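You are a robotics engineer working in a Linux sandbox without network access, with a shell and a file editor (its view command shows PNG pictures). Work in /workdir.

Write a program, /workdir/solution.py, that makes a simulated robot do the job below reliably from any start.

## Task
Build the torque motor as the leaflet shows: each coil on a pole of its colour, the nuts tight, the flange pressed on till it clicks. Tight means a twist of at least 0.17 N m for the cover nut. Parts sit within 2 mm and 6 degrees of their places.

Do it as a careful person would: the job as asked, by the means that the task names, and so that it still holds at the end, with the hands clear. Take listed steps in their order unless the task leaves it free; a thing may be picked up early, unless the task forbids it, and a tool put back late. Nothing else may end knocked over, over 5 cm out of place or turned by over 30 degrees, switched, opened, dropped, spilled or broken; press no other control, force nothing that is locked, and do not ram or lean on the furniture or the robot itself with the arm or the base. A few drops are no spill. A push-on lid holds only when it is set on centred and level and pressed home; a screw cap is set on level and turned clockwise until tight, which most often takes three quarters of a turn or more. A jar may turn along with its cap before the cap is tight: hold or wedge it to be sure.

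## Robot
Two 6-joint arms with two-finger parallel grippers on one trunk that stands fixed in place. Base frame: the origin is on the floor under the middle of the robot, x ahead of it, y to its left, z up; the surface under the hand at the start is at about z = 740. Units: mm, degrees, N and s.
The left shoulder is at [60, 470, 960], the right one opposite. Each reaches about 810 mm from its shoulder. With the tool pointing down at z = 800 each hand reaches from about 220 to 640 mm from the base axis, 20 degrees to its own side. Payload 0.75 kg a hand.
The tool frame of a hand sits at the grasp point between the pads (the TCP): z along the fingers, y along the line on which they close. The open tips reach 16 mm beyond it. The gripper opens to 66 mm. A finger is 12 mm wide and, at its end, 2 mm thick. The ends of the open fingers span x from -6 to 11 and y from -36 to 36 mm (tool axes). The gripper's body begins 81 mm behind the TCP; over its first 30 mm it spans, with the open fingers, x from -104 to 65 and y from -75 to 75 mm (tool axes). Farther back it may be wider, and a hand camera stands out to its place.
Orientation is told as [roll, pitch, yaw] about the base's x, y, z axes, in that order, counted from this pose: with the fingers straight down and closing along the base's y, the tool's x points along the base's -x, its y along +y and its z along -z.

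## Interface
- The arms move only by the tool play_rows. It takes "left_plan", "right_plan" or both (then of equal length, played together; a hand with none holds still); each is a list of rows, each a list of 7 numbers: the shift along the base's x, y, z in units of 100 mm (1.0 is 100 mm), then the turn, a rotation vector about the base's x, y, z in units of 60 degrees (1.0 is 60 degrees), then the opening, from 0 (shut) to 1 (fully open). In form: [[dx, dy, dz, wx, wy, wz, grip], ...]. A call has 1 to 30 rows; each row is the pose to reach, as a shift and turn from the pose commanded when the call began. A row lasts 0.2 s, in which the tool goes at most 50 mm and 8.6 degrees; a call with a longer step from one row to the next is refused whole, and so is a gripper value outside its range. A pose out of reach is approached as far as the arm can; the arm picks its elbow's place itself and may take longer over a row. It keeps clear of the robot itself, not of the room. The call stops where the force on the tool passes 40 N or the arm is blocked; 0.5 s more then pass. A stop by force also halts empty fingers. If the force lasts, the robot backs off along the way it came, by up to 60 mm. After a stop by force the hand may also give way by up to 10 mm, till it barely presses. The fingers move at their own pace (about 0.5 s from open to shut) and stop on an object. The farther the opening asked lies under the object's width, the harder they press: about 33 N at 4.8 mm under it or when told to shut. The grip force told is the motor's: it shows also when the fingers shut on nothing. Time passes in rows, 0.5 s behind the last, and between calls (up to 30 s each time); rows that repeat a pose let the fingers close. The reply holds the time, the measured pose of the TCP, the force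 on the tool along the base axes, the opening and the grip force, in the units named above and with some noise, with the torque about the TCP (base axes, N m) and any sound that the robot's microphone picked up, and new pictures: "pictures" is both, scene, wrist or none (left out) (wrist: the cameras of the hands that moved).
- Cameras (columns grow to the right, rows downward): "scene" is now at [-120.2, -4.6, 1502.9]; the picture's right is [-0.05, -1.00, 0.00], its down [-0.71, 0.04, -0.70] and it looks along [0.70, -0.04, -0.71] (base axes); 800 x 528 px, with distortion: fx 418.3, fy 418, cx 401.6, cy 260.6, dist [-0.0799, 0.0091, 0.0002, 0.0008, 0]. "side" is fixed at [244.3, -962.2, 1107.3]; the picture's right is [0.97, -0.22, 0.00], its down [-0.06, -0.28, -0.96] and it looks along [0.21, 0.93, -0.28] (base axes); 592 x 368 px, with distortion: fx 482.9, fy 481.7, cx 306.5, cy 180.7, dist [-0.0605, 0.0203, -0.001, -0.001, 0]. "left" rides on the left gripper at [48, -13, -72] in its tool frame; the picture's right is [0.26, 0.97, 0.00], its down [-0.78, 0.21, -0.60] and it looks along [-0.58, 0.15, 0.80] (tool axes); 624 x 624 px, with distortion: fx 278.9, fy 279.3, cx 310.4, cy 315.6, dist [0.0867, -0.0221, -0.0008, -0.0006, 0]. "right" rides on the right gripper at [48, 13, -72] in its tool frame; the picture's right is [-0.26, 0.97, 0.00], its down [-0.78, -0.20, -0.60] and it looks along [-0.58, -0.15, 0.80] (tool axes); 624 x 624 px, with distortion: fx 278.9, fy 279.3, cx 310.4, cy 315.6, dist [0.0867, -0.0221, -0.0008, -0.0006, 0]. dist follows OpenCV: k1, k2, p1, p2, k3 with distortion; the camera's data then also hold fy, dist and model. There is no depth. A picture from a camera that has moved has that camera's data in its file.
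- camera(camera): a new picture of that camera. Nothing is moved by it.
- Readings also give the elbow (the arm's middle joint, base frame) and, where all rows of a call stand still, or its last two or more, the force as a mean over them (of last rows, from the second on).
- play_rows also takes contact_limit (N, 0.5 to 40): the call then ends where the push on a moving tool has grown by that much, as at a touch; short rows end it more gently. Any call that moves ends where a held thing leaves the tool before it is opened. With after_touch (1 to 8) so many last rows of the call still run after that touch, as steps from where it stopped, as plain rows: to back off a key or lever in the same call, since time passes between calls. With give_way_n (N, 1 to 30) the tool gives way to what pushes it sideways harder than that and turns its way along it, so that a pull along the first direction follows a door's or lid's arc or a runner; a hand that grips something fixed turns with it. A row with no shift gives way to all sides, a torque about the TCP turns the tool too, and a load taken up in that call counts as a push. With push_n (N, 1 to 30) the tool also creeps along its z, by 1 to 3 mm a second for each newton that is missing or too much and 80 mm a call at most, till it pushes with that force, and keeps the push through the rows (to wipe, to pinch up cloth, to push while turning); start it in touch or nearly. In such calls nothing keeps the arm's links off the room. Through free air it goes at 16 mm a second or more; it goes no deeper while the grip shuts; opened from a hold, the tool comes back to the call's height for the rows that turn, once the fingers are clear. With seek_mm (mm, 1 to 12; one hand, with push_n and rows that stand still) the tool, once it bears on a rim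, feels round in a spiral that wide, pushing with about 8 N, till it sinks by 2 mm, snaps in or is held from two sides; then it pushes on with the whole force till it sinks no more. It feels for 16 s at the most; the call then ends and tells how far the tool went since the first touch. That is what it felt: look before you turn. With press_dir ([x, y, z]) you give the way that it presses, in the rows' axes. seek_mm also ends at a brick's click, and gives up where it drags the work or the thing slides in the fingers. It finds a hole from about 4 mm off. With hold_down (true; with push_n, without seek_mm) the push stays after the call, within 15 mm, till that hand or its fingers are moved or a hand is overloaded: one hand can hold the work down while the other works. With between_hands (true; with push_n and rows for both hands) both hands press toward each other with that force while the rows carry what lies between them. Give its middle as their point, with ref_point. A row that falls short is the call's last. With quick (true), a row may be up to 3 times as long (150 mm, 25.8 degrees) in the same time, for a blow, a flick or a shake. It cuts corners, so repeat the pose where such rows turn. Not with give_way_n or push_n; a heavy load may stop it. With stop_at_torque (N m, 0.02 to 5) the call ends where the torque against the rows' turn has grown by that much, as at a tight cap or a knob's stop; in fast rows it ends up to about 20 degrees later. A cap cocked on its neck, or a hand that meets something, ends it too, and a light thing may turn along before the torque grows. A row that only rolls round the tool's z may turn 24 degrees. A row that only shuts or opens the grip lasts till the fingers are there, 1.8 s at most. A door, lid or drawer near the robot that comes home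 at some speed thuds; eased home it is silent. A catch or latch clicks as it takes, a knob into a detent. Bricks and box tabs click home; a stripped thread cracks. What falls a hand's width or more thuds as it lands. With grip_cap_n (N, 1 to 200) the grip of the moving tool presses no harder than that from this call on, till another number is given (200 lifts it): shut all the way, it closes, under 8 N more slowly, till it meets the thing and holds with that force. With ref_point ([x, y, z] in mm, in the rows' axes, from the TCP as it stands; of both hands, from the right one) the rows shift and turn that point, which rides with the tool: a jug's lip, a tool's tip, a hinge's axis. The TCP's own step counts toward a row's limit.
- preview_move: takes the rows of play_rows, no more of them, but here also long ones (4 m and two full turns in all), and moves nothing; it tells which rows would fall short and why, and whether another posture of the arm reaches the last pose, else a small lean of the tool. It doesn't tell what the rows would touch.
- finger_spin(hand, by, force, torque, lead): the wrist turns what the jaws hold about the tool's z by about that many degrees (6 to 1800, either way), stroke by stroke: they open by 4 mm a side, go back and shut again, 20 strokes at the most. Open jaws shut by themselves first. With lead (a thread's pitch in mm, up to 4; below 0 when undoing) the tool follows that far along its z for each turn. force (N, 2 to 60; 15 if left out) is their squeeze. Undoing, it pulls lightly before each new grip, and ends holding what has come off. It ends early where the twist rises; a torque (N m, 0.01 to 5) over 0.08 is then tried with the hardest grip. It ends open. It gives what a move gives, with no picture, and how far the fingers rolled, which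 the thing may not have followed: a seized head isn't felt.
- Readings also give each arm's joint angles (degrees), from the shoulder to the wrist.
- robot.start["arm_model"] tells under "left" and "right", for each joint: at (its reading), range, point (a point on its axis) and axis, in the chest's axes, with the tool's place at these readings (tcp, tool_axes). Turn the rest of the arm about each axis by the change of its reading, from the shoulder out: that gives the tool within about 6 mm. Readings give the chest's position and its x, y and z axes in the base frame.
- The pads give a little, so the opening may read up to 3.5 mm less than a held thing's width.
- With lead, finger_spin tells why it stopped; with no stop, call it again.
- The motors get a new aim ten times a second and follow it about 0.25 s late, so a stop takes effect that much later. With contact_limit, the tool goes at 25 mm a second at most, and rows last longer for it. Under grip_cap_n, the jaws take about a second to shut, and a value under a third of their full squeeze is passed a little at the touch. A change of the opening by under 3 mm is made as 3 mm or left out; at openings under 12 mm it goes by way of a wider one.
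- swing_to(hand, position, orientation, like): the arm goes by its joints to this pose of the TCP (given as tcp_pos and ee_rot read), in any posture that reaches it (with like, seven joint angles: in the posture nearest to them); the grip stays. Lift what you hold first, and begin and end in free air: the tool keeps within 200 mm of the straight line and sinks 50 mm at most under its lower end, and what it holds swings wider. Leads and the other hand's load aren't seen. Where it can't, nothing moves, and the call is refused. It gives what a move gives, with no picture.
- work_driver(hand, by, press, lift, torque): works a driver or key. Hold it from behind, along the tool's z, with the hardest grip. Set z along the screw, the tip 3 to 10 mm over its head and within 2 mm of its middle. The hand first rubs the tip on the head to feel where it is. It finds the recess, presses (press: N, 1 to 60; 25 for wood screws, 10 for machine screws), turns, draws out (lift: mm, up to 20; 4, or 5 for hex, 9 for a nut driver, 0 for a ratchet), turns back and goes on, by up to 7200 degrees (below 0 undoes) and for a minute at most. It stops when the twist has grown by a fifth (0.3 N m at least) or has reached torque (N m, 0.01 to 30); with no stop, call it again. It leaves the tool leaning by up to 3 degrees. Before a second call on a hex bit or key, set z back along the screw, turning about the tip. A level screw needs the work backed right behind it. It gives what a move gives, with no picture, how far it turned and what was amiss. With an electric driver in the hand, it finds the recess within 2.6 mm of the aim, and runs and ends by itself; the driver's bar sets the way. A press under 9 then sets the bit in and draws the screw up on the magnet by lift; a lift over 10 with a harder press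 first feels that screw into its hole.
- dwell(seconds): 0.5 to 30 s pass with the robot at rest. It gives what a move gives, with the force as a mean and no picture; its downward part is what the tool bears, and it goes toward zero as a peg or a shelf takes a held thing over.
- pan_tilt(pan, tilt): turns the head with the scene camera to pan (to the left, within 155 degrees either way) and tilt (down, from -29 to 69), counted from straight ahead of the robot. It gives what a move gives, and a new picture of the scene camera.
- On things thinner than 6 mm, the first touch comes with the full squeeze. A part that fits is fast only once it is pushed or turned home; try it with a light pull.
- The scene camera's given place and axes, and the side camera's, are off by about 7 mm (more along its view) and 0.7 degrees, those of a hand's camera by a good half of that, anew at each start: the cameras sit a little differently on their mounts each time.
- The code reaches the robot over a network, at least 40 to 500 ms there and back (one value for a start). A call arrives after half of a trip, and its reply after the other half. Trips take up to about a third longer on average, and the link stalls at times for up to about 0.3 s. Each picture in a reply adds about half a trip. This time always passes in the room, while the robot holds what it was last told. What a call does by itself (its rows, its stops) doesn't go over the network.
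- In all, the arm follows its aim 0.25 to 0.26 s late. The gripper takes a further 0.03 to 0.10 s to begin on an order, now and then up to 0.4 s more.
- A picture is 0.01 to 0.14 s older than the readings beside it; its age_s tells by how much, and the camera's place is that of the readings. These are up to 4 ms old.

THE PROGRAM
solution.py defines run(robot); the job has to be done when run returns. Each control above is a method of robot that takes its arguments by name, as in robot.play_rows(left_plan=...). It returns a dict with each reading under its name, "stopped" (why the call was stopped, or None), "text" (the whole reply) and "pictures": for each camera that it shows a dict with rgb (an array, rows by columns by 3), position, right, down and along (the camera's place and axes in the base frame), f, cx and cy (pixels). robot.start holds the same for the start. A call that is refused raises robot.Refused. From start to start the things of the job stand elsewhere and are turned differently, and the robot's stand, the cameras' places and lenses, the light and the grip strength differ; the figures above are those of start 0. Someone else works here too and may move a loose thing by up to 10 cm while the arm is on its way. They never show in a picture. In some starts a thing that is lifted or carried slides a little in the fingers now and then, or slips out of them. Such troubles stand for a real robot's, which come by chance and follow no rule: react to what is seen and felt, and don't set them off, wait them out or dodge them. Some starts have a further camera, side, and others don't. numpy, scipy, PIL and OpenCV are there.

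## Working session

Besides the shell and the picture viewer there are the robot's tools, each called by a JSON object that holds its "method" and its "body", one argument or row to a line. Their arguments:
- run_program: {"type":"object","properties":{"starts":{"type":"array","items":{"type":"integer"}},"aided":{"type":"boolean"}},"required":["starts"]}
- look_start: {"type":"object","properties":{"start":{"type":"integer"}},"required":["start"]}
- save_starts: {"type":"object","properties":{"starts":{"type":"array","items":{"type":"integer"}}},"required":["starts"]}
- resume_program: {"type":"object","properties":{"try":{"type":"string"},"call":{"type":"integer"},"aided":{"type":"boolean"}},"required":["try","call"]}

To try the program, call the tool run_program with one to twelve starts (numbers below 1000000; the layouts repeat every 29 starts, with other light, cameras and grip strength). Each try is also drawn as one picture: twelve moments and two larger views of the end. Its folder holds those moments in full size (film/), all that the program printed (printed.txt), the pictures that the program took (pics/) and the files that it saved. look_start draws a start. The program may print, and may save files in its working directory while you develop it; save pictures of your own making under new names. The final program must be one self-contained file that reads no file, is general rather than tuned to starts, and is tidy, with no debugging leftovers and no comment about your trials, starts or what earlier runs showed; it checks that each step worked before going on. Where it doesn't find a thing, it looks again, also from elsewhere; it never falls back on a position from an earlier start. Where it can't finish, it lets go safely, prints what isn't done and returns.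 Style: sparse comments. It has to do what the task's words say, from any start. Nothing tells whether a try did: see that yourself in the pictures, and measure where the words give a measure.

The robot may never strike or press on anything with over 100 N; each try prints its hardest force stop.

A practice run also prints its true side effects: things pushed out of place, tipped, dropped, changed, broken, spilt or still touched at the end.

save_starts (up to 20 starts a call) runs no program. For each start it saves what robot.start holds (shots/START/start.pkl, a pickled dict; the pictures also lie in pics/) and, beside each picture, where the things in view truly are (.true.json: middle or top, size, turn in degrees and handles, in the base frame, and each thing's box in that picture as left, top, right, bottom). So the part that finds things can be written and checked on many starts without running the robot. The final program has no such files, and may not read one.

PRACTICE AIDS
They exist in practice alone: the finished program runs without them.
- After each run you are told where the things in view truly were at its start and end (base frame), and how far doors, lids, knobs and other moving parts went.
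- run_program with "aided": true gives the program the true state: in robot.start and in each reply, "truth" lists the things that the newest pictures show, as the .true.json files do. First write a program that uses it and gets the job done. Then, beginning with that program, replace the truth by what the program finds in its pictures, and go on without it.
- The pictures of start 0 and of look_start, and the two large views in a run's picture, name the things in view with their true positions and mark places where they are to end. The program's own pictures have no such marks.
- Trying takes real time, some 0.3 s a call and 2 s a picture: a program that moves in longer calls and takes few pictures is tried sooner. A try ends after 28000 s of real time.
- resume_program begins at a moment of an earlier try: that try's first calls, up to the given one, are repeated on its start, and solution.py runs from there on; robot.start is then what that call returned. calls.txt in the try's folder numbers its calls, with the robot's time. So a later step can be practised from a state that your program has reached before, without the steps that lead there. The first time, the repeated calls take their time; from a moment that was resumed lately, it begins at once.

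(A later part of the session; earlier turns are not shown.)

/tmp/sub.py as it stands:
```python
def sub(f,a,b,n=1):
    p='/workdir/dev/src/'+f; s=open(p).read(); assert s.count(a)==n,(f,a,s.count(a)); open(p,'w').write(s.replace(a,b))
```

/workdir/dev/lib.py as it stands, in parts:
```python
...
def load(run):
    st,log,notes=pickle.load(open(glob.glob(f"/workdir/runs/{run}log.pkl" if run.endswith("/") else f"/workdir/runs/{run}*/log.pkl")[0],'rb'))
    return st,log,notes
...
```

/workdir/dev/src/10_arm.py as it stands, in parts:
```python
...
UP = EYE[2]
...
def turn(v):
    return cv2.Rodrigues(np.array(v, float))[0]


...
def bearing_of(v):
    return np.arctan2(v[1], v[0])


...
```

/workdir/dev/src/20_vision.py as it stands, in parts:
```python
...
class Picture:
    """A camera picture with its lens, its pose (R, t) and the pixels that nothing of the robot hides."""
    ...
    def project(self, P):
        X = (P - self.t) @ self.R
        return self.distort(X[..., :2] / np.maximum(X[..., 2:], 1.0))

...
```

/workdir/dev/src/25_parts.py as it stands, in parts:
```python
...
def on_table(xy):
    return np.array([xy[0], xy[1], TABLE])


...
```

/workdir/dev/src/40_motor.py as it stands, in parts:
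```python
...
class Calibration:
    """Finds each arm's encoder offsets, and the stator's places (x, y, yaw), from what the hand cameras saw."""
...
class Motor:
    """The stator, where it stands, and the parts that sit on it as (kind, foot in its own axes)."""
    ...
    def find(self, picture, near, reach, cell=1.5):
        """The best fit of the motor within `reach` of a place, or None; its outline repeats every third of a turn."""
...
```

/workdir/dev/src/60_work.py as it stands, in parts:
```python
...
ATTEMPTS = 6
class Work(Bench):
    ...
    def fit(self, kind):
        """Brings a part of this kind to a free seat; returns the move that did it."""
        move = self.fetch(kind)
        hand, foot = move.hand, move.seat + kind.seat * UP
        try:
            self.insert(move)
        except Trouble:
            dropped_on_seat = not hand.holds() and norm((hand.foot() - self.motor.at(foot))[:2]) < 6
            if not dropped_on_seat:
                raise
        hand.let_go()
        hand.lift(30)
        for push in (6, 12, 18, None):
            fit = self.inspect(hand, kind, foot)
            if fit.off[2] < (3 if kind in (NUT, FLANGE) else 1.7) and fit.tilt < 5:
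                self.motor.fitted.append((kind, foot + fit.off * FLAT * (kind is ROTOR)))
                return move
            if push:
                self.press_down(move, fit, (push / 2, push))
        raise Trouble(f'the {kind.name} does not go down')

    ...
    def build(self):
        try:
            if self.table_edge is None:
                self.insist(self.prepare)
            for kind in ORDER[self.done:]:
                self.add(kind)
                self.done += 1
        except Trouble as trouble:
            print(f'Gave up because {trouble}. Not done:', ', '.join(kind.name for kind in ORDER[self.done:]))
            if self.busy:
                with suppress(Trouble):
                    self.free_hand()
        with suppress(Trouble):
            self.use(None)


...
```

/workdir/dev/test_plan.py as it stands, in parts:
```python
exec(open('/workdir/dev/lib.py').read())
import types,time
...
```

{"method": "run_program", "body": {
  "starts": [90,91,92,93,94,95,96,97,98,99,100,101]
}}

```text
start 90: the program ran to its end; ended at 1469 s after 637 calls; force stops 0; side effects: none; picture: runs/031_start90/film.png
truly, at the start (base frame, mm): motor stator middle [491.0, 113.0, 776.0], turned -89.0 degrees; red coil middle [328.0, 326.0, 752.0], turned -132.0 degrees; yellow coil middle [343.0, 208.0, 752.0], turned 164.0 degrees; blue coil middle [542.0, 385.0, 752.0], turned 88.0 degrees; red coil middle [320.0, -102.0, 752.0], turned -13.0 degrees; yellow coil middle [398.0, -45.0, 752.0], turned 164.0 degrees; blue coil middle [617.0, 185.0, 752.0], turned 30.0 degrees; ball bearing middle [364.0, 135.0, 745.0], turned -8.0 degrees; magnet rotor middle [353.0, -267.0, 761.0], turned -148.0 degrees; motor cover middle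 [539.0, -218.0, 750.0], turned -87.0 degrees; output flange middle [613.0, 272.0, 747.0], turned -142.0 degrees; cover nut middle [366.0, 51.0, 749.0], turned 63.0 degrees; cover nut middle [315.0, -12.0, 749.0], turned -101.0 degrees; cover nut middle [268.0, -78.0, 749.0], turned 127.0 degrees
truly, at the end (base frame, mm): motor stator middle [490.0, 115.0, 776.0], turned -89.0 degrees; red coil middle [489.0, 160.0, 768.0], turned -142.0 degrees; yellow coil middle [450.0, 137.0, 768.0], turned 154.0 degrees; blue coil middle [450.0, 91.0, 768.0], turned 88.0 degrees; red coil middle [491.0, 69.0, 768.0], turned 66.0 degrees; yellow coil middle [530.0, 92.0, 768.0], turned -156.0 degrees; blue coil middle [529.0, 138.0, 768.0], turned 0.0 degrees; ball bearing middle [490.0, 115.0, 789.0], turned 1.0 degrees; magnet rotor middle [489.0, 114.0, 805.0], turned -88.0 degrees; motor cover middle [489.0, 114.0, 806.0], turned -89.0 degrees; output flange middle [489.0, 114.0, 828.0], turned -132.0 degrees; cover nut middle [456.0, 53.0, 810.0], turned 40.0 degrees; cover nut middle [560.0, 116.0, 810.0], turned -97.0 degrees; cover nut middle [453.0, 175.0, 810.0], turned 117.0 degrees; green plug middle [430.0, -518.0, 747.0], turned 1.0 degrees; yellow plug middle [330.0, -618.0, 747.0], turned 1.0 degrees

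start 91: the program ran to its end; ended at 1259 s after 656 calls; force stops 0; side effects: none; picture: runs/031_start91/film.png
truly, at the start (base frame, mm): motor stator middle [473.0, -68.0, 776.0], turned -89.0 degrees; red coil middle [612.0, 137.0, 752.0], turned 112.0 degrees; yellow coil middle [603.0, 207.0, 752.0], turned -74.0 degrees; blue coil middle [342.0, -112.0, 752.0], turned 105.0 degrees; red coil middle [365.0, 74.0, 752.0], turned -65.0 degrees; yellow coil middle [503.0, 182.0, 752.0], turned -83.0 degrees; blue coil middle [472.0, 298.0, 752.0], turned 75.0 degrees; ball bearing middle [383.0, 179.0, 745.0], turned 72.0 degrees; magnet rotor middle [326.0, -384.0, 761.0], turned -129.0 degrees; motor cover middle [531.0, -334.0, 750.0], turned -68.0 degrees; output flange middle [603.0, 43.0, 747.0], turned 94.0 degrees; cover nut middle [341.0, -7.0, 749.0], turned -69.0 degrees; cover nut middle [442.0, 178.0, 749.0], turned 143.0 degrees; cover nut middle [495.0, 128.0, 749.0], turned 71.0 degrees
truly, at the end (base frame, mm): motor stator middle [473.0, -68.0, 776.0], turned -89.0 degrees; red coil middle [472.0, -22.0, 768.0], turned 102.0 degrees; yellow coil middle [433.0, -46.0, 768.0], turned -124.0 degrees; blue coil middle [434.0, -92.0, 768.0], turned 115.0 degrees; red coil middle [474.0, -114.0, 768.0], turned -85.0 degrees; yellow coil middle [513.0, -91.0, 768.0], turned -141.0 degrees; blue coil middle [513.0, -45.0, 768.0], turned 86.0 degrees; ball bearing middle [473.0, -68.0, 789.0], turned 12.0 degrees; magnet rotor middle [473.0, -68.0, 805.0], turned 161.0 degrees; motor cover middle [473.0, -68.0, 806.0], turned -89.0 degrees; output flange middle [473.0, -68.0, 828.0], turned 84.0 degrees; cover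 nut middle [543.0, -67.0, 810.0], turned -148.0 degrees; cover nut middle [439.0, -129.0, 810.0], turned -99.0 degrees; cover nut middle [437.0, -8.0, 810.0], turned 23.0 degrees; green plug middle [430.0, -618.0, 747.0], turned 1.0 degrees; orange plug middle [480.0, -648.0, 747.0], turned 1.0 degrees

start 92: the program ran to its end; ended at 1476 s after 778 calls; force stops 0; side effects: none; picture: runs/031_start92/film.png
truly, at the start (base frame, mm): motor stator middle [488.0, -39.0, 776.0], turned -91.0 degrees; red coil middle [628.0, -121.0, 752.0], turned -179.0 degrees; yellow coil middle [307.0, 294.0, 752.0], turned -154.0 degrees; blue coil middle [648.0, 300.0, 752.0], turned 135.0 degrees; red coil middle [365.0, 218.0, 752.0], turned -163.0 degrees; yellow coil middle [299.0, -83.0, 752.0], turned -156.0 degrees; blue coil middle [384.0, 302.0, 752.0], turned -110.0 degrees; ball bearing middle [426.0, 167.0, 745.0], turned 179.0 degrees; magnet rotor middle [333.0, -307.0, 761.0], turned 56.0 degrees; motor cover middle [536.0, -286.0, 750.0], turned -80.0 degrees; output flange middle [508.0, 309.0, 747.0], turned 9.0 degrees; cover nut middle [593.0, 117.0, 749.0], turned 120.0 degrees; cover nut middle [361.0, -7.0, 749.0], turned 96.0 degrees; cover nut middle [539.0, 102.0, 749.0], turned -160.0 degrees; leaflet middle [777.0, -68.0, 873.0], turned -89.0 degrees
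truly, at the end (base frame, mm): motor stator middle [487.0, -39.0, 776.0], turned -91.0 degrees; red coil middle [487.0, -85.0, 768.0], turned 171.0 degrees; yellow coil middle [527.0, -63.0, 768.0], turned 165.0 degrees; blue coil middle [447.0, -61.0, 768.0], turned 121.0 degrees; red coil middle [488.0, 7.0, 768.0], turned 137.0 degrees; yellow coil middle [448.0, -16.0, 768.0], turned -168.0 degrees; blue coil middle [528.0, -17.0, 768.0], turned 159.0 degrees; ball bearing middle [487.0, -39.0, 789.0], turned 119.0 degrees; magnet rotor middle [487.0, -39.0, 805.0], turned 6.0 degrees; motor cover middle [488.0, -39.0, 806.0], turned -91.0 degrees; output flange middle [487.0, -39.0, 828.0], turned -72.0 degrees; cover nut middle [451.0, -99.0, 810.0], turned 24.0 degrees; cover nut middle [557.0, -40.0, 810.0], turned 39.0 degrees; cover nut middle [453.0, 22.0, 810.0], turned 169.0 degrees; green plug middle [430.0, -568.0, 747.0], turned 1.0 degrees; orange plug middle [480.0, -598.0, 747.0], turned 1.0 degrees

start 93: the program ran to its end; ended at 1368 s after 698 calls; force stops 1, the hardest at 40 N; side effects: none; picture: runs/031_start93/film.png
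truly, at the start (base frame, mm): motor stator middle [581.0, -113.0, 776.0], turned 163.0 degrees; red coil middle [340.0, 35.0, 752.0], turned 162.0 degrees; yellow coil middle [427.0, 184.0, 752.0], turned -119.0 degrees; blue coil middle [569.0, 265.0, 752.0], turned 73.0 degrees; red coil middle [505.0, 33.0, 752.0], turned 108.0 degrees; yellow coil middle [388.0, -114.0, 752.0], turned 7.0 degrees; blue coil middle [451.0, 66.0, 752.0], turned 26.0 degrees; ball bearing middle [365.0, 178.0, 745.0], turned 112.0 degrees; magnet rotor middle [389.0, -290.0, 761.0], turned -108.0 degrees; motor cover middle [648.0, -397.0, 750.0], turned 102.0 degrees; output flange middle [644.0, 47.0, 747.0], turned 78.0 degrees; cover nut middle [395.0, -33.0, 749.0], turned 114.0 degrees; cover nut middle [330.0, -180.0, 749.0], turned 63.0 degrees; cover nut middle [422.0, 15.0, 749.0], turned 75.0 degrees
truly, at the end (base frame, mm): motor stator middle [579.0, -113.0, 776.0], turned 164.0 degrees; red coil middle [535.0, -100.0, 768.0], turned 142.0 degrees; yellow coil middle [613.0, -81.0, 768.0], turned -148.0 degrees; blue coil middle [568.0, -68.0, 768.0], turned 23.0 degrees; red coil middle [623.0, -126.0, 768.0], turned 119.0 degrees; yellow coil middle [546.0, -144.0, 768.0], turned 27.0 degrees; blue coil middle [590.0, -157.0, 768.0], turned 6.0 degrees; ball bearing middle [579.0, -113.0, 789.0], turned 63.0 degrees; magnet rotor middle [579.0, -113.0, 805.0], turned -57.0 degrees; motor cover middle [579.0, -113.0, 806.0], turned 164.0 degrees; output flange middle [579.0, -113.0, 828.0], turned -7.0 degrees; cover nut middle [531.0, -62.0, 810.0], turned 37.0 degrees; cover nut middle [559.0, -180.0, 810.0], turned 17.0 degrees; cover nut middle [647.0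, -96.0, 810.0], turned -6.0 degrees; green plug middle [480.0, -568.0, 747.0], turned 1.0 degrees; yellow plug middle [380.0, -668.0, 747.0], turned 1.0 degrees

start 94: the program ran to its end; ended at 1457 s after 659 calls; force stops 0; side effects: none; picture: runs/031_start94/film.png
truly, at the start (base frame, mm): motor stator middle [449.0, 96.0, 776.0], turned -88.0 degrees; red coil middle [545.0, 389.0, 752.0], turned -149.0 degrees; yellow coil middle [353.0, 273.0, 752.0], turned 52.0 degrees; blue coil middle [581.0, 172.0, 752.0], turned -136.0 degrees; red coil middle [599.0, 240.0, 752.0], turned -71.0 degrees; yellow coil middle [300.0, 314.0, 752.0], turned 10.0 degrees; blue coil middle [300.0, 177.0, 752.0], turned 41.0 degrees; ball bearing middle [516.0, -74.0, 745.0], turned 132.0 degrees; magnet rotor middle [299.0, -183.0, 761.0], turned -165.0 degrees; motor cover middle [525.0, -257.0, 750.0], turned -117.0 degrees; output flange middle [516.0, 279.0, 747.0], turned -129.0 degrees; cover nut middle [570.0, -12.0, 749.0], turned 157.0 degrees; cover nut middle [447.0, -53.0, 749.0], turned -38.0 degrees; cover nut middle [633.0, 116.0, 749.0], turned 76.0 degrees
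truly, at the end (base frame, mm): motor stator middle [448.0, 97.0, 776.0], turned -89.0 degrees; red coil middle [446.0, 143.0, 768.0], turned -137.0 degrees; yellow coil middle [407.0, 119.0, 768.0], turned 32.0 degrees; blue coil middle [409.0, 73.0, 768.0], turned -157.0 degrees; red coil middle [449.0, 51.0, 768.0], turned -12.0 degrees; yellow coil middle [488.0, 75.0, 768.0], turned -61.0 degrees; blue coil middle [487.0, 121.0, 768.0], turned 40.0 degrees; ball bearing middle [448.0, 97.0, 789.0], turned 171.0 degrees; magnet rotor middle [447.0, 97.0, 805.0], turned -136.0 degrees; motor cover middle [447.0, 97.0, 806.0], turned -89.0 degrees; output flange middle [447.0, 97.0, 828.0], turned -78.0 degrees; cover nut middle [411.0, 157.0, 810.0], turned -146.0 degrees; cover nut middle [518.0, 99.0, 810.0], turned -70.0 degrees; cover nut middle [414.0, 36.0, 810.0], turned -3.0 degrees; yellow plug middle [330.0, -568.0, 747.0], turned 1.0 degrees; green plug middle [430.0, -468.0, 747.0], turned 1.0 degrees

start 95: the program ran to its end; ended at 1328 s after 626 calls; force stops 0; side effects: none; picture: runs/031_start95/film.png
truly, at the start (base frame, mm): motor stator middle [460.0, -53.0, 776.0], turned -89.0 degrees; red coil middle [594.0, 62.0, 752.0], turned 47.0 degrees; yellow coil middle [288.0, 218.0, 752.0], turned -133.0 degrees; blue coil middle [437.0, 76.0, 752.0], turned -96.0 degrees; red coil middle [353.0, 179.0, 752.0], turned 57.0 degrees; yellow coil middle [597.0, -67.0, 752.0], turned -149.0 degrees; blue coil middle [383.0, 106.0, 752.0], turned 112.0 degrees; ball bearing middle [470.0, 297.0, 745.0], turned 177.0 degrees; magnet rotor middle [314.0, -316.0, 761.0], turned 95.0 degrees; motor cover middle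 [524.0, -339.0, 750.0], turned -90.0 degrees; output flange middle [577.0, 251.0, 747.0], turned 74.0 degrees; cover nut middle [287.0, 131.0, 749.0], turned 98.0 degrees; cover nut middle [308.0, -217.0, 749.0], turned -45.0 degrees; cover nut middle [586.0, -180.0, 749.0], turned -103.0 degrees
truly, at the end (base frame, mm): motor stator middle [460.0, -53.0, 776.0], turned -89.0 degrees; red coil middle [460.0, -99.0, 768.0], turned -2.0 degrees; yellow coil middle [420.0, -31.0, 768.0], turned 137.0 degrees; blue coil middle [420.0, -77.0, 768.0], turned -145.0 degrees; red coil middle [459.0, -7.0, 768.0], turned 7.0 degrees; yellow coil middle [500.0, -76.0, 768.0], turned -139.0 degrees; blue coil middle [499.0, -30.0, 768.0], turned 142.0 degrees; ball bearing middle [460.0, -54.0, 789.0], turned -161.0 degrees; magnet rotor middle [460.0, -54.0, 805.0], turned 45.0 degrees; motor cover middle [460.0, -53.0, 806.0], turned -89.0 degrees; output flange middle [460.0, -54.0, 828.0], turned 14.0 degrees; cover nut middle [424.0, 7.0, 810.0], turned 75.0 degrees; cover nut middle [426.0, -115.0, 810.0], turned -92.0 degrees; cover nut middle [530.0, -52.0, 810.0], turned -127.0 degrees; green plug middle [430.0, -618.0, 747.0], turned 1.0 degrees; orange plug middle [480.0, -648.0, 747.0], turned 1.0 degrees

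start 96: the program ran to its end; ended at 1654 s after 814 calls; force stops 0; side effects: none; picture: runs/031_start96/film.png
truly, at the start (base frame, mm): motor stator middle [564.0, -126.0, 776.0], turned 86.0 degrees; red coil middle [606.0, 137.0, 752.0], turned -24.0 degrees; yellow coil middle [349.0, -48.0, 752.0], turned -62.0 degrees; blue coil middle [524.0, 113.0, 752.0], turned 18.0 degrees; red coil middle [397.0, 159.0, 752.0], turned -29.0 degrees; yellow coil middle [398.0, 223.0, 752.0], turned -169.0 degrees; blue coil middle [598.0, 294.0, 752.0], turned -179.0 degrees; ball bearing middle [304.0, 230.0, 745.0], turned -86.0 degrees; magnet rotor middle [307.0, -261.0, 761.0], turned 65.0 degrees; motor cover middle [545.0, -370.0, 750.0], turned -96.0 degrees; output flange middle [676.0, 275.0, 747.0], turned 53.0 degrees; cover nut middle [494.0, 48.0, 749.0], turned -81.0 degrees; cover nut middle [327.0, 30.0, 749.0], turned -131.0 degrees; cover nut middle [373.0, -144.0, 749.0], turned 109.0 degrees
truly, at the end (base frame, mm): motor stator middle [564.0, -126.0, 776.0], turned 86.0 degrees; red coil middle [566.0, -80.0, 768.0], turned -54.0 degrees; yellow coil middle [525.0, -101.0, 768.0], turned -92.0 degrees; blue coil middle [522.0, -146.0, 768.0], turned -62.0 degrees; red coil middle [561.0, -172.0, 768.0], turned -89.0 degrees; yellow coil middle [602.0, -151.0, 768.0], turned 161.0 degrees; blue coil middle [605.0, -106.0, 768.0], turned 121.0 degrees; ball bearing middle [564.0, -126.0, 789.0], turned -134.0 degrees; magnet rotor middle [564.0, -126.0, 805.0], turned 115.0 degrees; motor cover middle [564.0, -126.0, 806.0], turned -34.0 degrees; output flange middle [564.0, -126.0, 828.0], turned -17.0 degrees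; cover nut middle [494.0, -122.0, 810.0], turned -166.0 degrees; cover nut middle [602.0, -68.0, 810.0], turned 144.0 degrees; cover nut middle [595.0, -189.0, 810.0], turned 36.0 degrees; green plug middle [430.0, -568.0, 747.0], turned 1.0 degrees; yellow plug middle [330.0, -668.0, 747.0], turned 1.0 degrees

start 97: the program ran to its end; ended at 1553 s after 752 calls; force stops 0; side effects: none; picture: runs/031_start97/film.png
truly, at the start (base frame, mm): motor stator middle [468.0, -118.0, 776.0], turned 177.0 degrees; red coil middle [550.0, 167.0, 752.0], turned 113.0 degrees; yellow coil middle [441.0, 92.0, 752.0], turned 7.0 degrees; blue coil middle [413.0, 21.0, 752.0], turned 60.0 degrees; red coil middle [443.0, 275.0, 752.0], turned -56.0 degrees; yellow coil middle [339.0, 160.0, 752.0], turned 58.0 degrees; blue coil middle [596.0, 103.0, 752.0], turned -22.0 degrees; ball bearing middle [303.0, 220.0, 745.0], turned -27.0 degrees; magnet rotor middle [350.0, -368.0, 761.0], turned -143.0 degrees; motor cover middle [584.0, -419.0, 750.0], turned 163.0 degrees; output flange middle [510.0, 61.0, 747.0], turned 99.0 degrees; cover nut middle [611.0, -133.0, 749.0], turned 74.0 degrees; cover nut middle [622.0, 183.0, 749.0], turned -15.0 degrees; cover nut middle [276.0, -120.0, 749.0], turned -127.0 degrees; leaflet middle [769.0, -90.0, 873.0], turned -90.0 degrees
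truly, at the end (base frame, mm): motor stator middle [468.0, -118.0, 776.0], turned 177.0 degrees; red coil middle [514.0, -121.0, 768.0], turned 83.0 degrees; yellow coil middle [493.0, -79.0, 768.0], turned 7.0 degrees; blue coil middle [488.0, -159.0, 768.0], turned 40.0 degrees; red coil middle [422.0, -115.0, 768.0], turned -47.0 degrees; yellow coil middle [443.0, -157.0, 768.0], turned 69.0 degrees; blue coil middle [447.0, -77.0, 768.0], turned -62.0 degrees; ball bearing middle [468.0, -118.0, 789.0], turned -56.0 degrees; magnet rotor middle [468.0, -118.0, 805.0], turned -122.0 degrees; motor cover middle [467.0, -118.0, 806.0], turned 177.0 degrees; output flange middle [468.0, -118.0, 828.0], turned 59.0 degrees; cover nut middle [464.0, -188.0, 810.0], turned -88.0 degrees; cover nut middle [409.0, -79.0, 810.0], turned -81.0 degrees; cover nut middle [530.0, -87.0, 810.0], turned -118.0 degrees; green plug middle [430.0, -618.0, 747.0], turned 1.0 degrees; orange plug middle [480.0, -648.0, 747.0], turned 1.0 degrees

start 98: the program ran to its end; ended at 1703 s after 848 calls; force stops 1, the hardest at 40 N; side effects: none; picture: runs/031_start98/film.png
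truly, at the start (base frame, mm): motor stator middle [540.0, -31.0, 776.0], turned -85.0 degrees; red coil middle [653.0, 100.0, 752.0], turned -55.0 degrees; yellow coil middle [346.0, 134.0, 752.0], turned -56.0 degrees; blue coil middle [355.0, 51.0, 752.0], turned -89.0 degrees; red coil middle [525.0, -214.0, 752.0], turned 144.0 degrees; yellow coil middle [675.0, 261.0, 752.0], turned 144.0 degrees; blue coil middle [366.0, 228.0, 752.0], turned -54.0 degrees; ball bearing middle [444.0, 133.0, 745.0], turned -154.0 degrees; magnet rotor middle [390.0, -322.0, 761.0], turned 93.0 degrees; motor cover middle [573.0, -344.0, 750.0], turned 173.0 degrees; output flange middle [477.0, 222.0, 747.0], turned 126.0 degrees; cover nut middle [326.0, -200.0, 749.0], turned -171.0 degrees; cover nut middle [641.0, 171.0, 749.0], turned -170.0 degrees; cover nut middle [380.0, -34.0, 749.0], turned -30.0 degrees
truly, at the end (base frame, mm): motor stator middle [539.0, -31.0, 776.0], turned -86.0 degrees; red coil middle [536.0, 15.0, 768.0], turned -36.0 degrees; yellow coil middle [498.0, -11.0, 768.0], turned -128.0 degrees; blue coil middle [501.0, -56.0, 768.0], turned -71.0 degrees; red coil middle [542.0, -77.0, 768.0], turned 153.0 degrees; yellow coil middle [580.0, -52.0, 768.0], turned 152.0 degrees; blue coil middle [577.0, -6.0, 768.0], turned -35.0 degrees; ball bearing middle [539.0, -31.0, 789.0], turned 153.0 degrees; magnet rotor middle [539.0, -31.0, 805.0], turned 63.0 degrees; motor cover middle [539.0, -32.0, 806.0], turned 154.0 degrees; output flange middle [539.0, -31.0, 828.0], turned 107.0 degrees; cover nut middle [609.0, -26.0, 810.0], turned 124.0 degrees; cover nut middle [508.0, -94.0, 810.0], turned 126.0 degrees; cover nut middle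 [500.0, 27.0, 810.0], turned -43.0 degrees; green plug middle [480.0, -568.0, 747.0], turned 1.0 degrees; yellow plug middle [380.0, -668.0, 747.0], turned 1.0 degrees

start 99: the program ran to its end; ended at 1239 s after 620 calls; force stops 0; side effects: none; picture: runs/031_start99/film.png
truly, at the start (base frame, mm): motor stator middle [504.0, 20.0, 776.0], turned 77.0 degrees; red coil middle [373.0, 291.0, 752.0], turned 35.0 degrees; yellow coil middle [403.0, 171.0, 752.0], turned -104.0 degrees; blue coil middle [571.0, 246.0, 752.0], turned 156.0 degrees; red coil middle [550.0, 177.0, 752.0], turned 4.0 degrees; yellow coil middle [338.0, 202.0, 752.0], turned 44.0 degrees; blue coil middle [527.0, 384.0, 752.0], turned 177.0 degrees; ball bearing middle [345.0, 354.0, 745.0], turned -33.0 degrees; magnet rotor middle [348.0, -299.0, 761.0], turned 107.0 degrees; motor cover middle [637.0, -338.0, 750.0], turned 42.0 degrees; output flange middle [450.0, 275.0, 747.0], turned -112.0 degrees; cover nut middle [303.0, 6.0, 749.0], turned 7.0 degrees; cover nut middle [369.0, 50.0, 749.0], turned 77.0 degrees; cover nut middle [328.0, 108.0, 749.0], turned -177.0 degrees; leaflet middle [745.0, 67.0, 873.0], turned -83.0 degrees; green plug middle [430.0, -518.0, 747.0], turned 1.0 degrees
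truly, at the end (base frame, mm): motor stator middle [505.0, 20.0, 776.0], turned 77.0 degrees; red coil middle [494.0, -24.0, 768.0], turned -24.0 degrees; yellow coil middle [471.0, 52.0, 768.0], turned -74.0 degrees; blue coil middle [461.0, 7.0, 768.0], turned 135.0 degrees; red coil middle [515.0, 65.0, 768.0], turned -6.0 degrees; yellow coil middle [538.0, -11.0, 768.0], turned -6.0 degrees; blue coil middle [549.0, 34.0, 768.0], turned 157.0 degrees; ball bearing middle [505.0, 20.0, 789.0], turned -133.0 degrees; magnet rotor middle [505.0, 20.0, 805.0], turned 76.0 degrees; motor cover middle [505.0, 21.0, 806.0], turned 77.0 degrees; output flange middle [505.0, 20.0, 828.0], turned -81.0 degrees; cover nut middle [553.0, 71.0, 810.0], turned -47.0 degrees; cover nut middle [525.0, -47.0, 810.0], turned 19.0 degrees; cover nut middle [437.0, 36.0, 810.0], turned 161.0 degrees; green plug middle [430.0, -518.0, 747.0], turned 1.0 degrees; yellow plug middle [330.0, -618.0, 747.0], turned 1.0 degrees

start 100: the program ran to its end; ended at 1278 s after 625 calls; force stops 1, the hardest at 40 N; side effects: none; picture: runs/031_start100/film.png
truly, at the start (base frame, mm): motor stator middle [453.0, 175.0, 776.0], turned -98.0 degrees; red coil middle [400.0, 359.0, 752.0], turned -177.0 degrees; yellow coil middle [461.0, 587.0, 752.0], turned -100.0 degrees; blue coil middle [295.0, 366.0, 752.0], turned 9.0 degrees; red coil middle [599.0, 376.0, 752.0], turned -124.0 degrees; yellow coil middle [320.0, 308.0, 752.0], turned 180.0 degrees; blue coil middle [611.0, 177.0, 752.0], turned -25.0 degrees; ball bearing middle [598.0, 268.0, 745.0], turned -33.0 degrees; magnet rotor middle [386.0, -79.0, 761.0], turned -50.0 degrees;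 motor cover middle [622.0, -111.0, 750.0], turned -174.0 degrees; output flange middle [545.0, 521.0, 747.0], turned -119.0 degrees; cover nut middle [367.0, 308.0, 749.0], turned -176.0 degrees; cover nut middle [328.0, 57.0, 749.0], turned -56.0 degrees; cover nut middle [530.0, 49.0, 749.0], turned 158.0 degrees; green plug middle [430.0, -318.0, 747.0], turned 1.0 degrees; orange plug middle [480.0, -348.0, 747.0], turned 1.0 degrees
truly, at the end (base frame, mm): motor stator middle [452.0, 176.0, 776.0], turned -97.0 degrees; red coil middle [458.0, 221.0, 768.0], turned 154.0 degrees; yellow coil middle [489.0, 148.0, 768.0], turned -169.0 degrees; blue coil middle [494.0, 194.0, 768.0], turned 0.0 degrees; red coil middle [446.0, 130.0, 768.0], turned -74.0 degrees; yellow coil middle [415.0, 204.0, 768.0], turned 150.0 degrees; blue coil middle [410.0, 158.0, 768.0], turned -35.0 degrees; ball bearing middle [452.0, 176.0, 789.0], turned -22.0 degrees; magnet rotor middle [452.0, 176.0, 805.0], turned 19.0 degrees; motor cover middle [453.0, 176.0, 806.0], turned -97.0 degrees; output flange middle [452.0, 176.0, 828.0], turned 110.0 degrees; cover nut middle [521.0, 167.0, 810.0], turned 42.0 degrees; cover nut middle [410.0, 120.0, 810.0], turned -68.0 degrees; cover nut middle [425.0, 240.0, 810.0], turned 88.0 degrees; blue plug middle [380.0, -448.0, 747.0], turned 1.0 degrees; yellow plug middle [330.0, -418.0, 747.0], turned 1.0 degrees

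start 101: the program ran to its end; ended at 1371 s after 648 calls; force stops 0; side effects: none; picture: runs/031_start101/film.png
truly, at the start (base frame, mm): motor stator middle [535.0, 16.0, 776.0], turned -138.0 degrees; red coil middle [359.0, 180.0, 752.0], turned -49.0 degrees; yellow coil middle [343.0, 261.0, 752.0], turned -10.0 degrees; blue coil middle [361.0, -81.0, 752.0], turned 98.0 degrees; red coil middle [293.0, -62.0, 752.0], turned 30.0 degrees; yellow coil middle [546.0, 270.0, 752.0], turned -101.0 degrees; blue coil middle [272.0, 53.0, 752.0], turned 78.0 degrees; ball bearing middle [325.0, 7.0, 745.0], turned 88.0 degrees; magnet rotor middle [305.0, -258.0, 761.0], turned -56.0 degrees; motor cover middle [552.0, -221.0, 750.0], turned -86.0 degrees; output flange middle [580.0, 363.0, 747.0], turned -109.0 degrees; cover nut middle [636.0, 203.0, 749.0], turned -106.0 degrees; cover nut middle [335.0, 76.0, 749.0], turned -117.0 degrees; cover nut middle [412.0, 176.0, 749.0], turned -158.0 degrees
truly, at the end (base frame, mm): motor stator middle [536.0, 15.0, 776.0], turned -137.0 degrees; red coil middle [570.0, 46.0, 768.0], turned -119.0 degrees; yellow coil middle [546.0, -30.0, 768.0], turned -80.0 degrees; blue coil middle [580.0, 1.0, 768.0], turned 150.0 degrees; red coil middle [502.0, -16.0, 768.0], turned 31.0 degrees; yellow coil middle [526.0, 59.0, 768.0], turned -70.0 degrees; blue coil middle [492.0, 28.0, 768.0], turned 99.0 degrees; ball bearing middle [536.0, 15.0, 789.0], turned 68.0 degrees; magnet rotor middle [536.0, 15.0, 805.0], turned -97.0 degrees; motor cover middle [536.0, 15.0, 806.0], turned -17.0 degrees; output flange middle [536.0, 15.0, 828.0], turned -99.0 degrees; cover nut middle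 [468.0, -1.0, 810.0], turned -150.0 degrees; cover nut middle [584.0, -37.0, 810.0], turned 178.0 degrees; cover nut middle [557.0, 82.0, 810.0], turned 129.0 degrees; green plug middle [430.0, -518.0, 747.0], turned 1.0 degrees; yellow plug middle [330.0, -618.0, 747.0], turned 1.0 degrees
```

```bash
cd /workdir; ls runs/031_start90 runs/031_start90/film | head -40; for d in runs/031_*; do echo "$d: printed=[$(cat $d/printed.txt)]"; done; sed -n '1,4p;560,640p' runs/031_start90/calls.txt | cut -c1-220
```

```text
runs/031_start90:
calls.txt
film
film.png
pics
printed.txt
solution.py

runs/031_start90/film:
00_0s.png
01_40s.png
02_97s.png
03_137s.png
04_216s.png
05_335s.png
06_514s.png
07_672s.png
08_831s.png
09_975s.png
10_1201s.png
11_1469s.png
runs/031_start100: printed=[]
runs/031_start101: printed=[]
runs/031_start90: printed=[]
runs/031_start91: printed=[]
runs/031_start92: printed=[]
runs/031_start93: printed=[]
runs/031_start94: printed=[]
runs/031_start95: printed=[]
runs/031_start96: printed=[]
runs/031_start97: printed=[]
runs/031_start98: printed=[]
runs/031_start99: printed=[]
1 1.6 s swing_to
2 4.3 s play_rows
3 5.4 s play_rows
4 7.0 s swing_to
560 1319.3 s play_rows
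561 1320.4 s play_rows
562 1323.6 s play_rows
563 1327.1 s play_rows
564 1329.6 s play_rows
565 1333.2 s play_rows
566 1335.7 s play_rows
567 1338.3 s play_rows
568 1339.4 s play_rows
569 1342.7 s play_rows
570 1343.8 s swing_to
571 1346.6 s play_rows
572 1350.5 s play_rows
573 1352.4 s play_rows
574 1354.1 s play_rows
575 1355.1 s play_rows
576 1356.5 s play_rows
577 1358.1 s play_rows
578 1359.9 s play_rows
579 1362.2 s play_rows
580 1363.3 s play_rows
581 1367.3 s play_rows
582 1368.3 s play_rows
583 1374.3 s play_rows
584 1375.4 s play_rows
585 1380.0 s play_rows
586 1381.0 s play_rows
587 1384.6 s play_rows
588 1385.6 s play_rows
589 1390.7 s play_rows
590 1391.7 s play_rows
591 1393.8 s play_rows
592 1395.0 s play_rows
593 1396.7 s play_rows
594 1397.8 s play_rows
595 1399.8 s play_rows
596 1400.8 s swing_to
597 1403.1 s play_rows
598 1405.1 s play_rows
599 1406.1 s swing_to
600 1408.2 s play_rows
601 1410.0 s play_rows
602 1411.1 s swing_to
603 1413.2 s play_rows
604 1414.9 s play_rows
605 1416.0 s play_rows
606 1419.8 s play_rows
607 1420.9 s play_rows
608 1424.9 s play_rows
609 1426.1 s play_rows
610 1427.9 s play_rows
611 1429.3 s play_rows
612 1431.1 s play_rows
613 1432.6 s play_rows
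614 1435.7 s play_rows
615 1436.9 s play_rows
616 1438.3 s play_rows
617 1439.4 s play_rows
618 1441.0 s play_rows
619 1442.2 s play_rows
620 1443.5 s play_rows
621 1444.5 s play_rows
622 1445.7 s play_rows
623 1447.0 s play_rows
624 1448.9 s play_rows
625 1450.4 s play_rows
626 1451.5 s play_rows
627 1452.9 s play_rows
628 1454.3 s play_rows
629 1456.0 s play_rows
630 1457.1 s play_rows
631 1458.3 s play_rows
632 1459.6 s play_rows
633 1460.8 s play_rows
634 1462.7 s play_rows
635 1464.1 s play_rows
636 1465.2 s play_rows
637 1469.2 s play_rows
```

View /workdir/runs/031_start98/film.png

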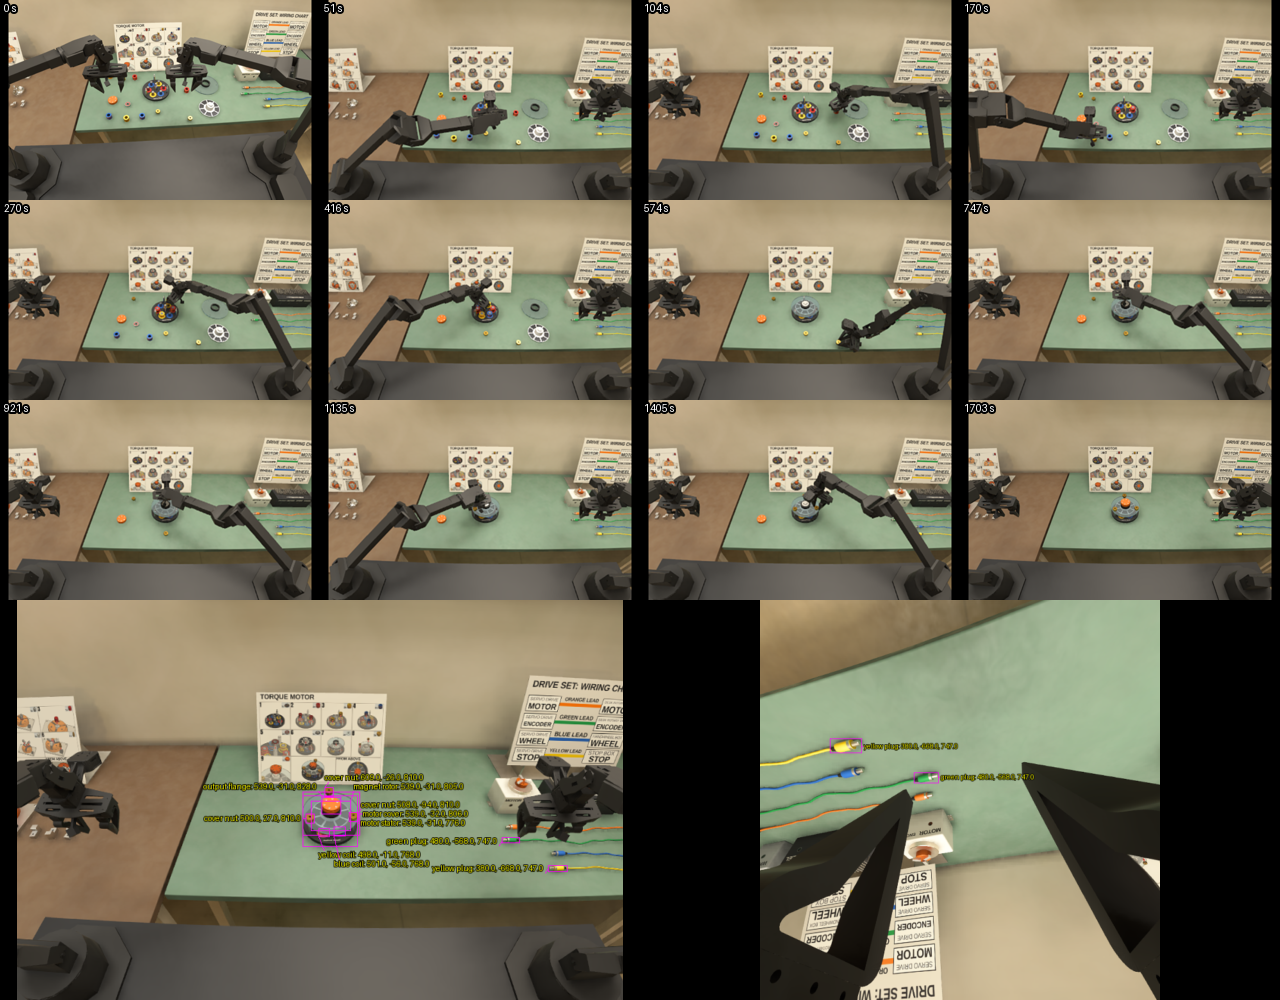

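```bash
cd /workdir && ls runs/031_start90/pics | head -20; ls runs/031_start90/pics | wc -l; cat runs/031_start90/pics/$(ls runs/031_start90/pics | grep json | sed -n 10p); cat dev/nut_stats.py; df -h /workdir | tail -1
```

```text
000_left.json
000_left.png
000_right.json
000_right.png
000_scene.json
000_scene.png
000_side.json
000_side.png
003_left.json
003_left.png
008_right.json
008_right.png
009_scene.json
009_scene.png
012_left.json
012_left.png
014_left.json
014_left.png
018_left.json
018_left.png
268
{"position": [481.6, 269.8, 918.7], "right": [0.9673, 0.2202, -0.1258], "down": [0.2066, -0.3968, 0.8943], "along": [0.147, -0.8911, -0.4293], "f": 278.9, "cx": 310.4, "cy": 315.6, "fy": 279.3, "dist": [0.0867, -0.0221, -0.0008, -0.0006, 0], "model": "radial", "age_s": 0.041}import re,glob,sys
for f in sorted(sum((glob.glob(f'runs/{a}*/out.txt') for a in sys.argv[1:]),[])):
    cur=None; out=[]
    for l in open(f):
        m=re.search(r'stroke (\w)\w+ (\d+) \[(.*)\]',l)
        if m: v=[float(x) for x in m[3].split()]; cur=[f'{m[1]}{m[2]}/{v[0]-v[1]:.0f}']; out.append(cur)
        m=re.search(r'rolled (-?\d+) \[.*\] ([\d.]+) (-?[\d.]+) (\w+)',l)
        if m: cur.append((int(m[1]),float(m[3]),m[4]=='True'))
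    base=0
    print(f.split('/')[1])
    for c in out:
        s=c[1:]; first=next((i for i,x in enumerate(s) if x[2]),len(s))
        print('   ',c[0],len(s),'first at',s[first][0] if first<len(s) else None,' '.join(f"{x[0]-s[max(i-1,0)][0]}:{x[1]:.2f}{'*' if x[2] else ''}" for i,x in enumerate(s) if i>=first-3))
/dev/vda        252G  9.0G   73G  12% /
```

```bash
cd /workdir && cat > /tmp/col.py <<'EOF'
exec(open('/workdir/dev/lib.py').read())
import json
from PIL import Image
E={90:((490,115),[(489,160),(450,137),(450,91),(491,69),(530,92),(529,138)]),
91:((473,-68),[(472,-22),(433,-46),(434,-92),(474,-114),(513,-91),(513,-45)]),
92:((487,-39),[(487,-85),(527,-63),(447,-61),(488,7),(448,-16),(528,-17)]),
93:((579,-113),[(535,-100),(613,-81),(568,-68),(623,-126),(546,-144),(590,-157)]),
94:((448,97),[(446,143),(407,119),(409,73),(449,51),(488,75),(487,121)]),
95:((460,-53),[(460,-99),(420,-31),(420,-77),(459,-7),(500,-76),(499,-30)]),
96:((564,-126),[(566,-80),(525,-101),(522,-146),(561,-172),(602,-151),(605,-106)]),
97:((468,-118),[(514,-121),(493,-79),(488,-159),(422,-115),(443,-157),(447,-77)]),
98:((539,-31),[(536,15),(498,-11),(501,-56),(542,-77),(580,-52),(577,-6)]),
99:((505,20),[(494,-24),(471,52),(461,7),(515,65),(538,-11),(549,34)]),
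100:((452,176),[(458,221),(489,148),(494,194),(446,130),(415,204),(410,158)]),
101:((536,15),[(570,46),(546,-30),(580,1),(502,-16),(526,59),(492,28)])}
tiles=[]
for s,(c,coils) in E.items():
    fs=sorted(glob.glob(f'runs/031_start{s}/pics/*.png')); k=[i for i,f in enumerate(fs) if 'scene' in f][1]; f=fs[k+1]
    d=json.load(open(f[:-3]+'json')); d['rgb']=np.array(Image.open(f).convert('RGB')); p=Picture(d)
    fit=Motor(Calibration([])).find(p,on_table(c),110)
    im=d['rgb'][...,::-1].copy(); u=p.project(fit.t+UP*20)
    for i,xy in enumerate(coils):
        v=p.project(fit.t+fit.R@turn(-UP*bearing_of(fit.R[:,0]))@np.r_[(np.array(xy)-c),41])
        cv2.putText(im,'RYB'[i%3],(int(v[0])-5,int(v[1])+5),0,.5,(0,0,0),4); cv2.putText(im,'RYB'[i%3],(int(v[0])-5,int(v[1])+5),0,.5,(255,255,255),1)
    t=cv2.resize(cv2.getRectSubPix(im,(230,230),tuple(map(float,u))),(330,330)); cv2.putText(t,str(s),(4,20),0,.7,(255,0,255),2); tiles.append(t)
cv2.imwrite('/tmp/col.png',np.vstack([np.hstack(tiles[i:i+4]) for i in (0,4,8)]))
EOF
python /tmp/col.py
```

```text
(no output)
```

View /tmp/col.png

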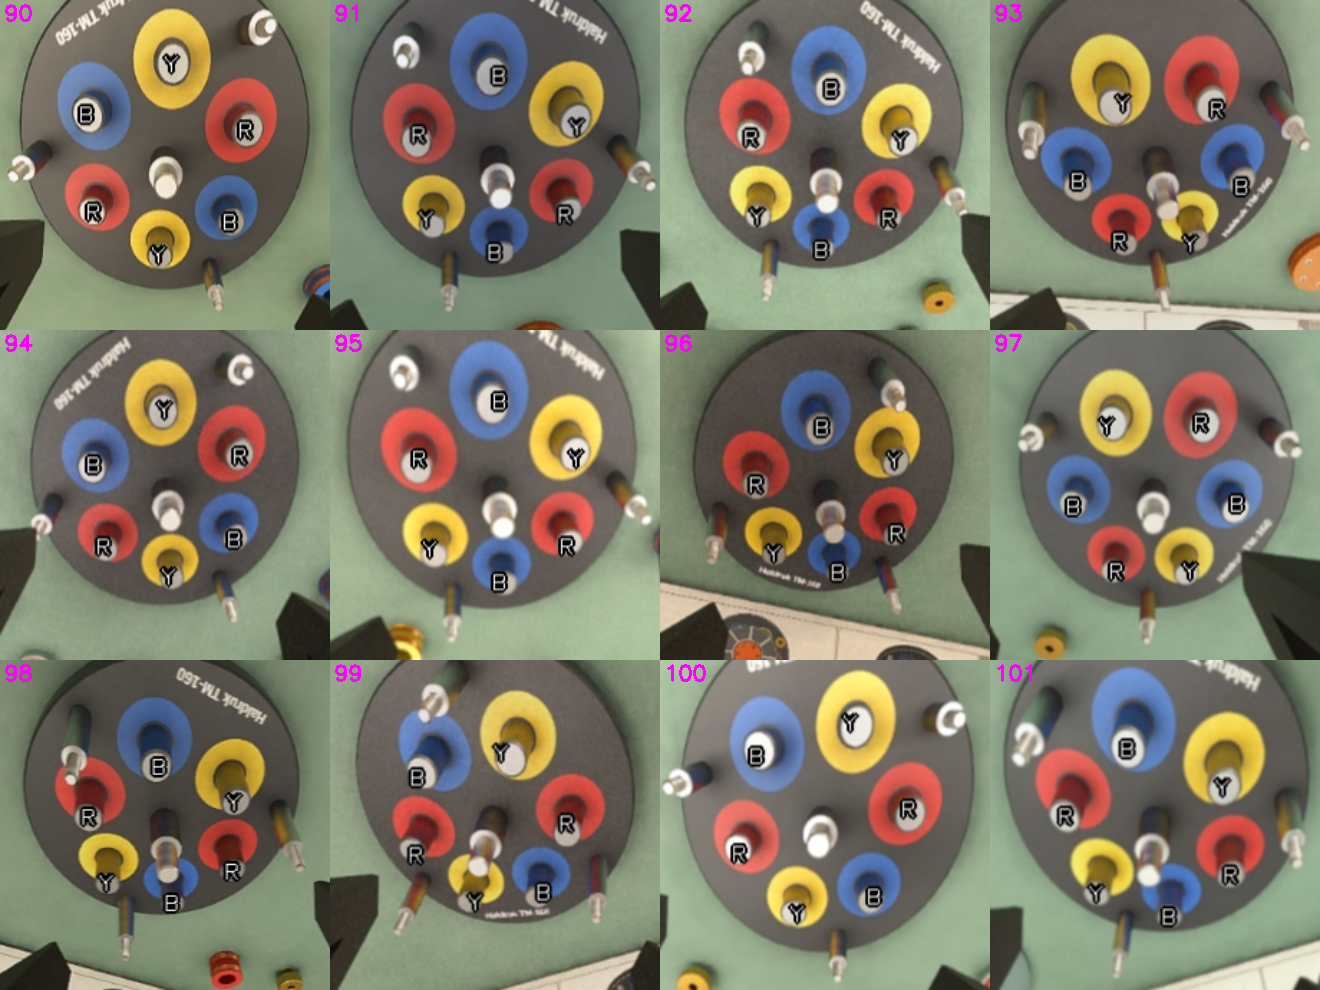

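```bash
cd /workdir && cp solution.py dev/final_031.py && python - <<'EOF'
exec(open('/tmp/sub.py').read())
sub('60_work.py',"""            except Trouble:
                self.failed += self.trying
                self.trying = []
                if attempt == ATTEMPTS - 1:
                    raise
""","""            except Trouble as trouble:
                self.failed += self.trying
                self.trying = []
                if attempt == ATTEMPTS - 1:
                    raise
                print(f'Starting the step again: {trouble}')
""")
EOF
dev/build.sh final; diff dev/final_031.py solution.py
```

```text
1782c1782
<             except Trouble:
---
>             except Trouble as trouble:
1786a1787
>                 print(f'Starting the step again: {trouble}')
```

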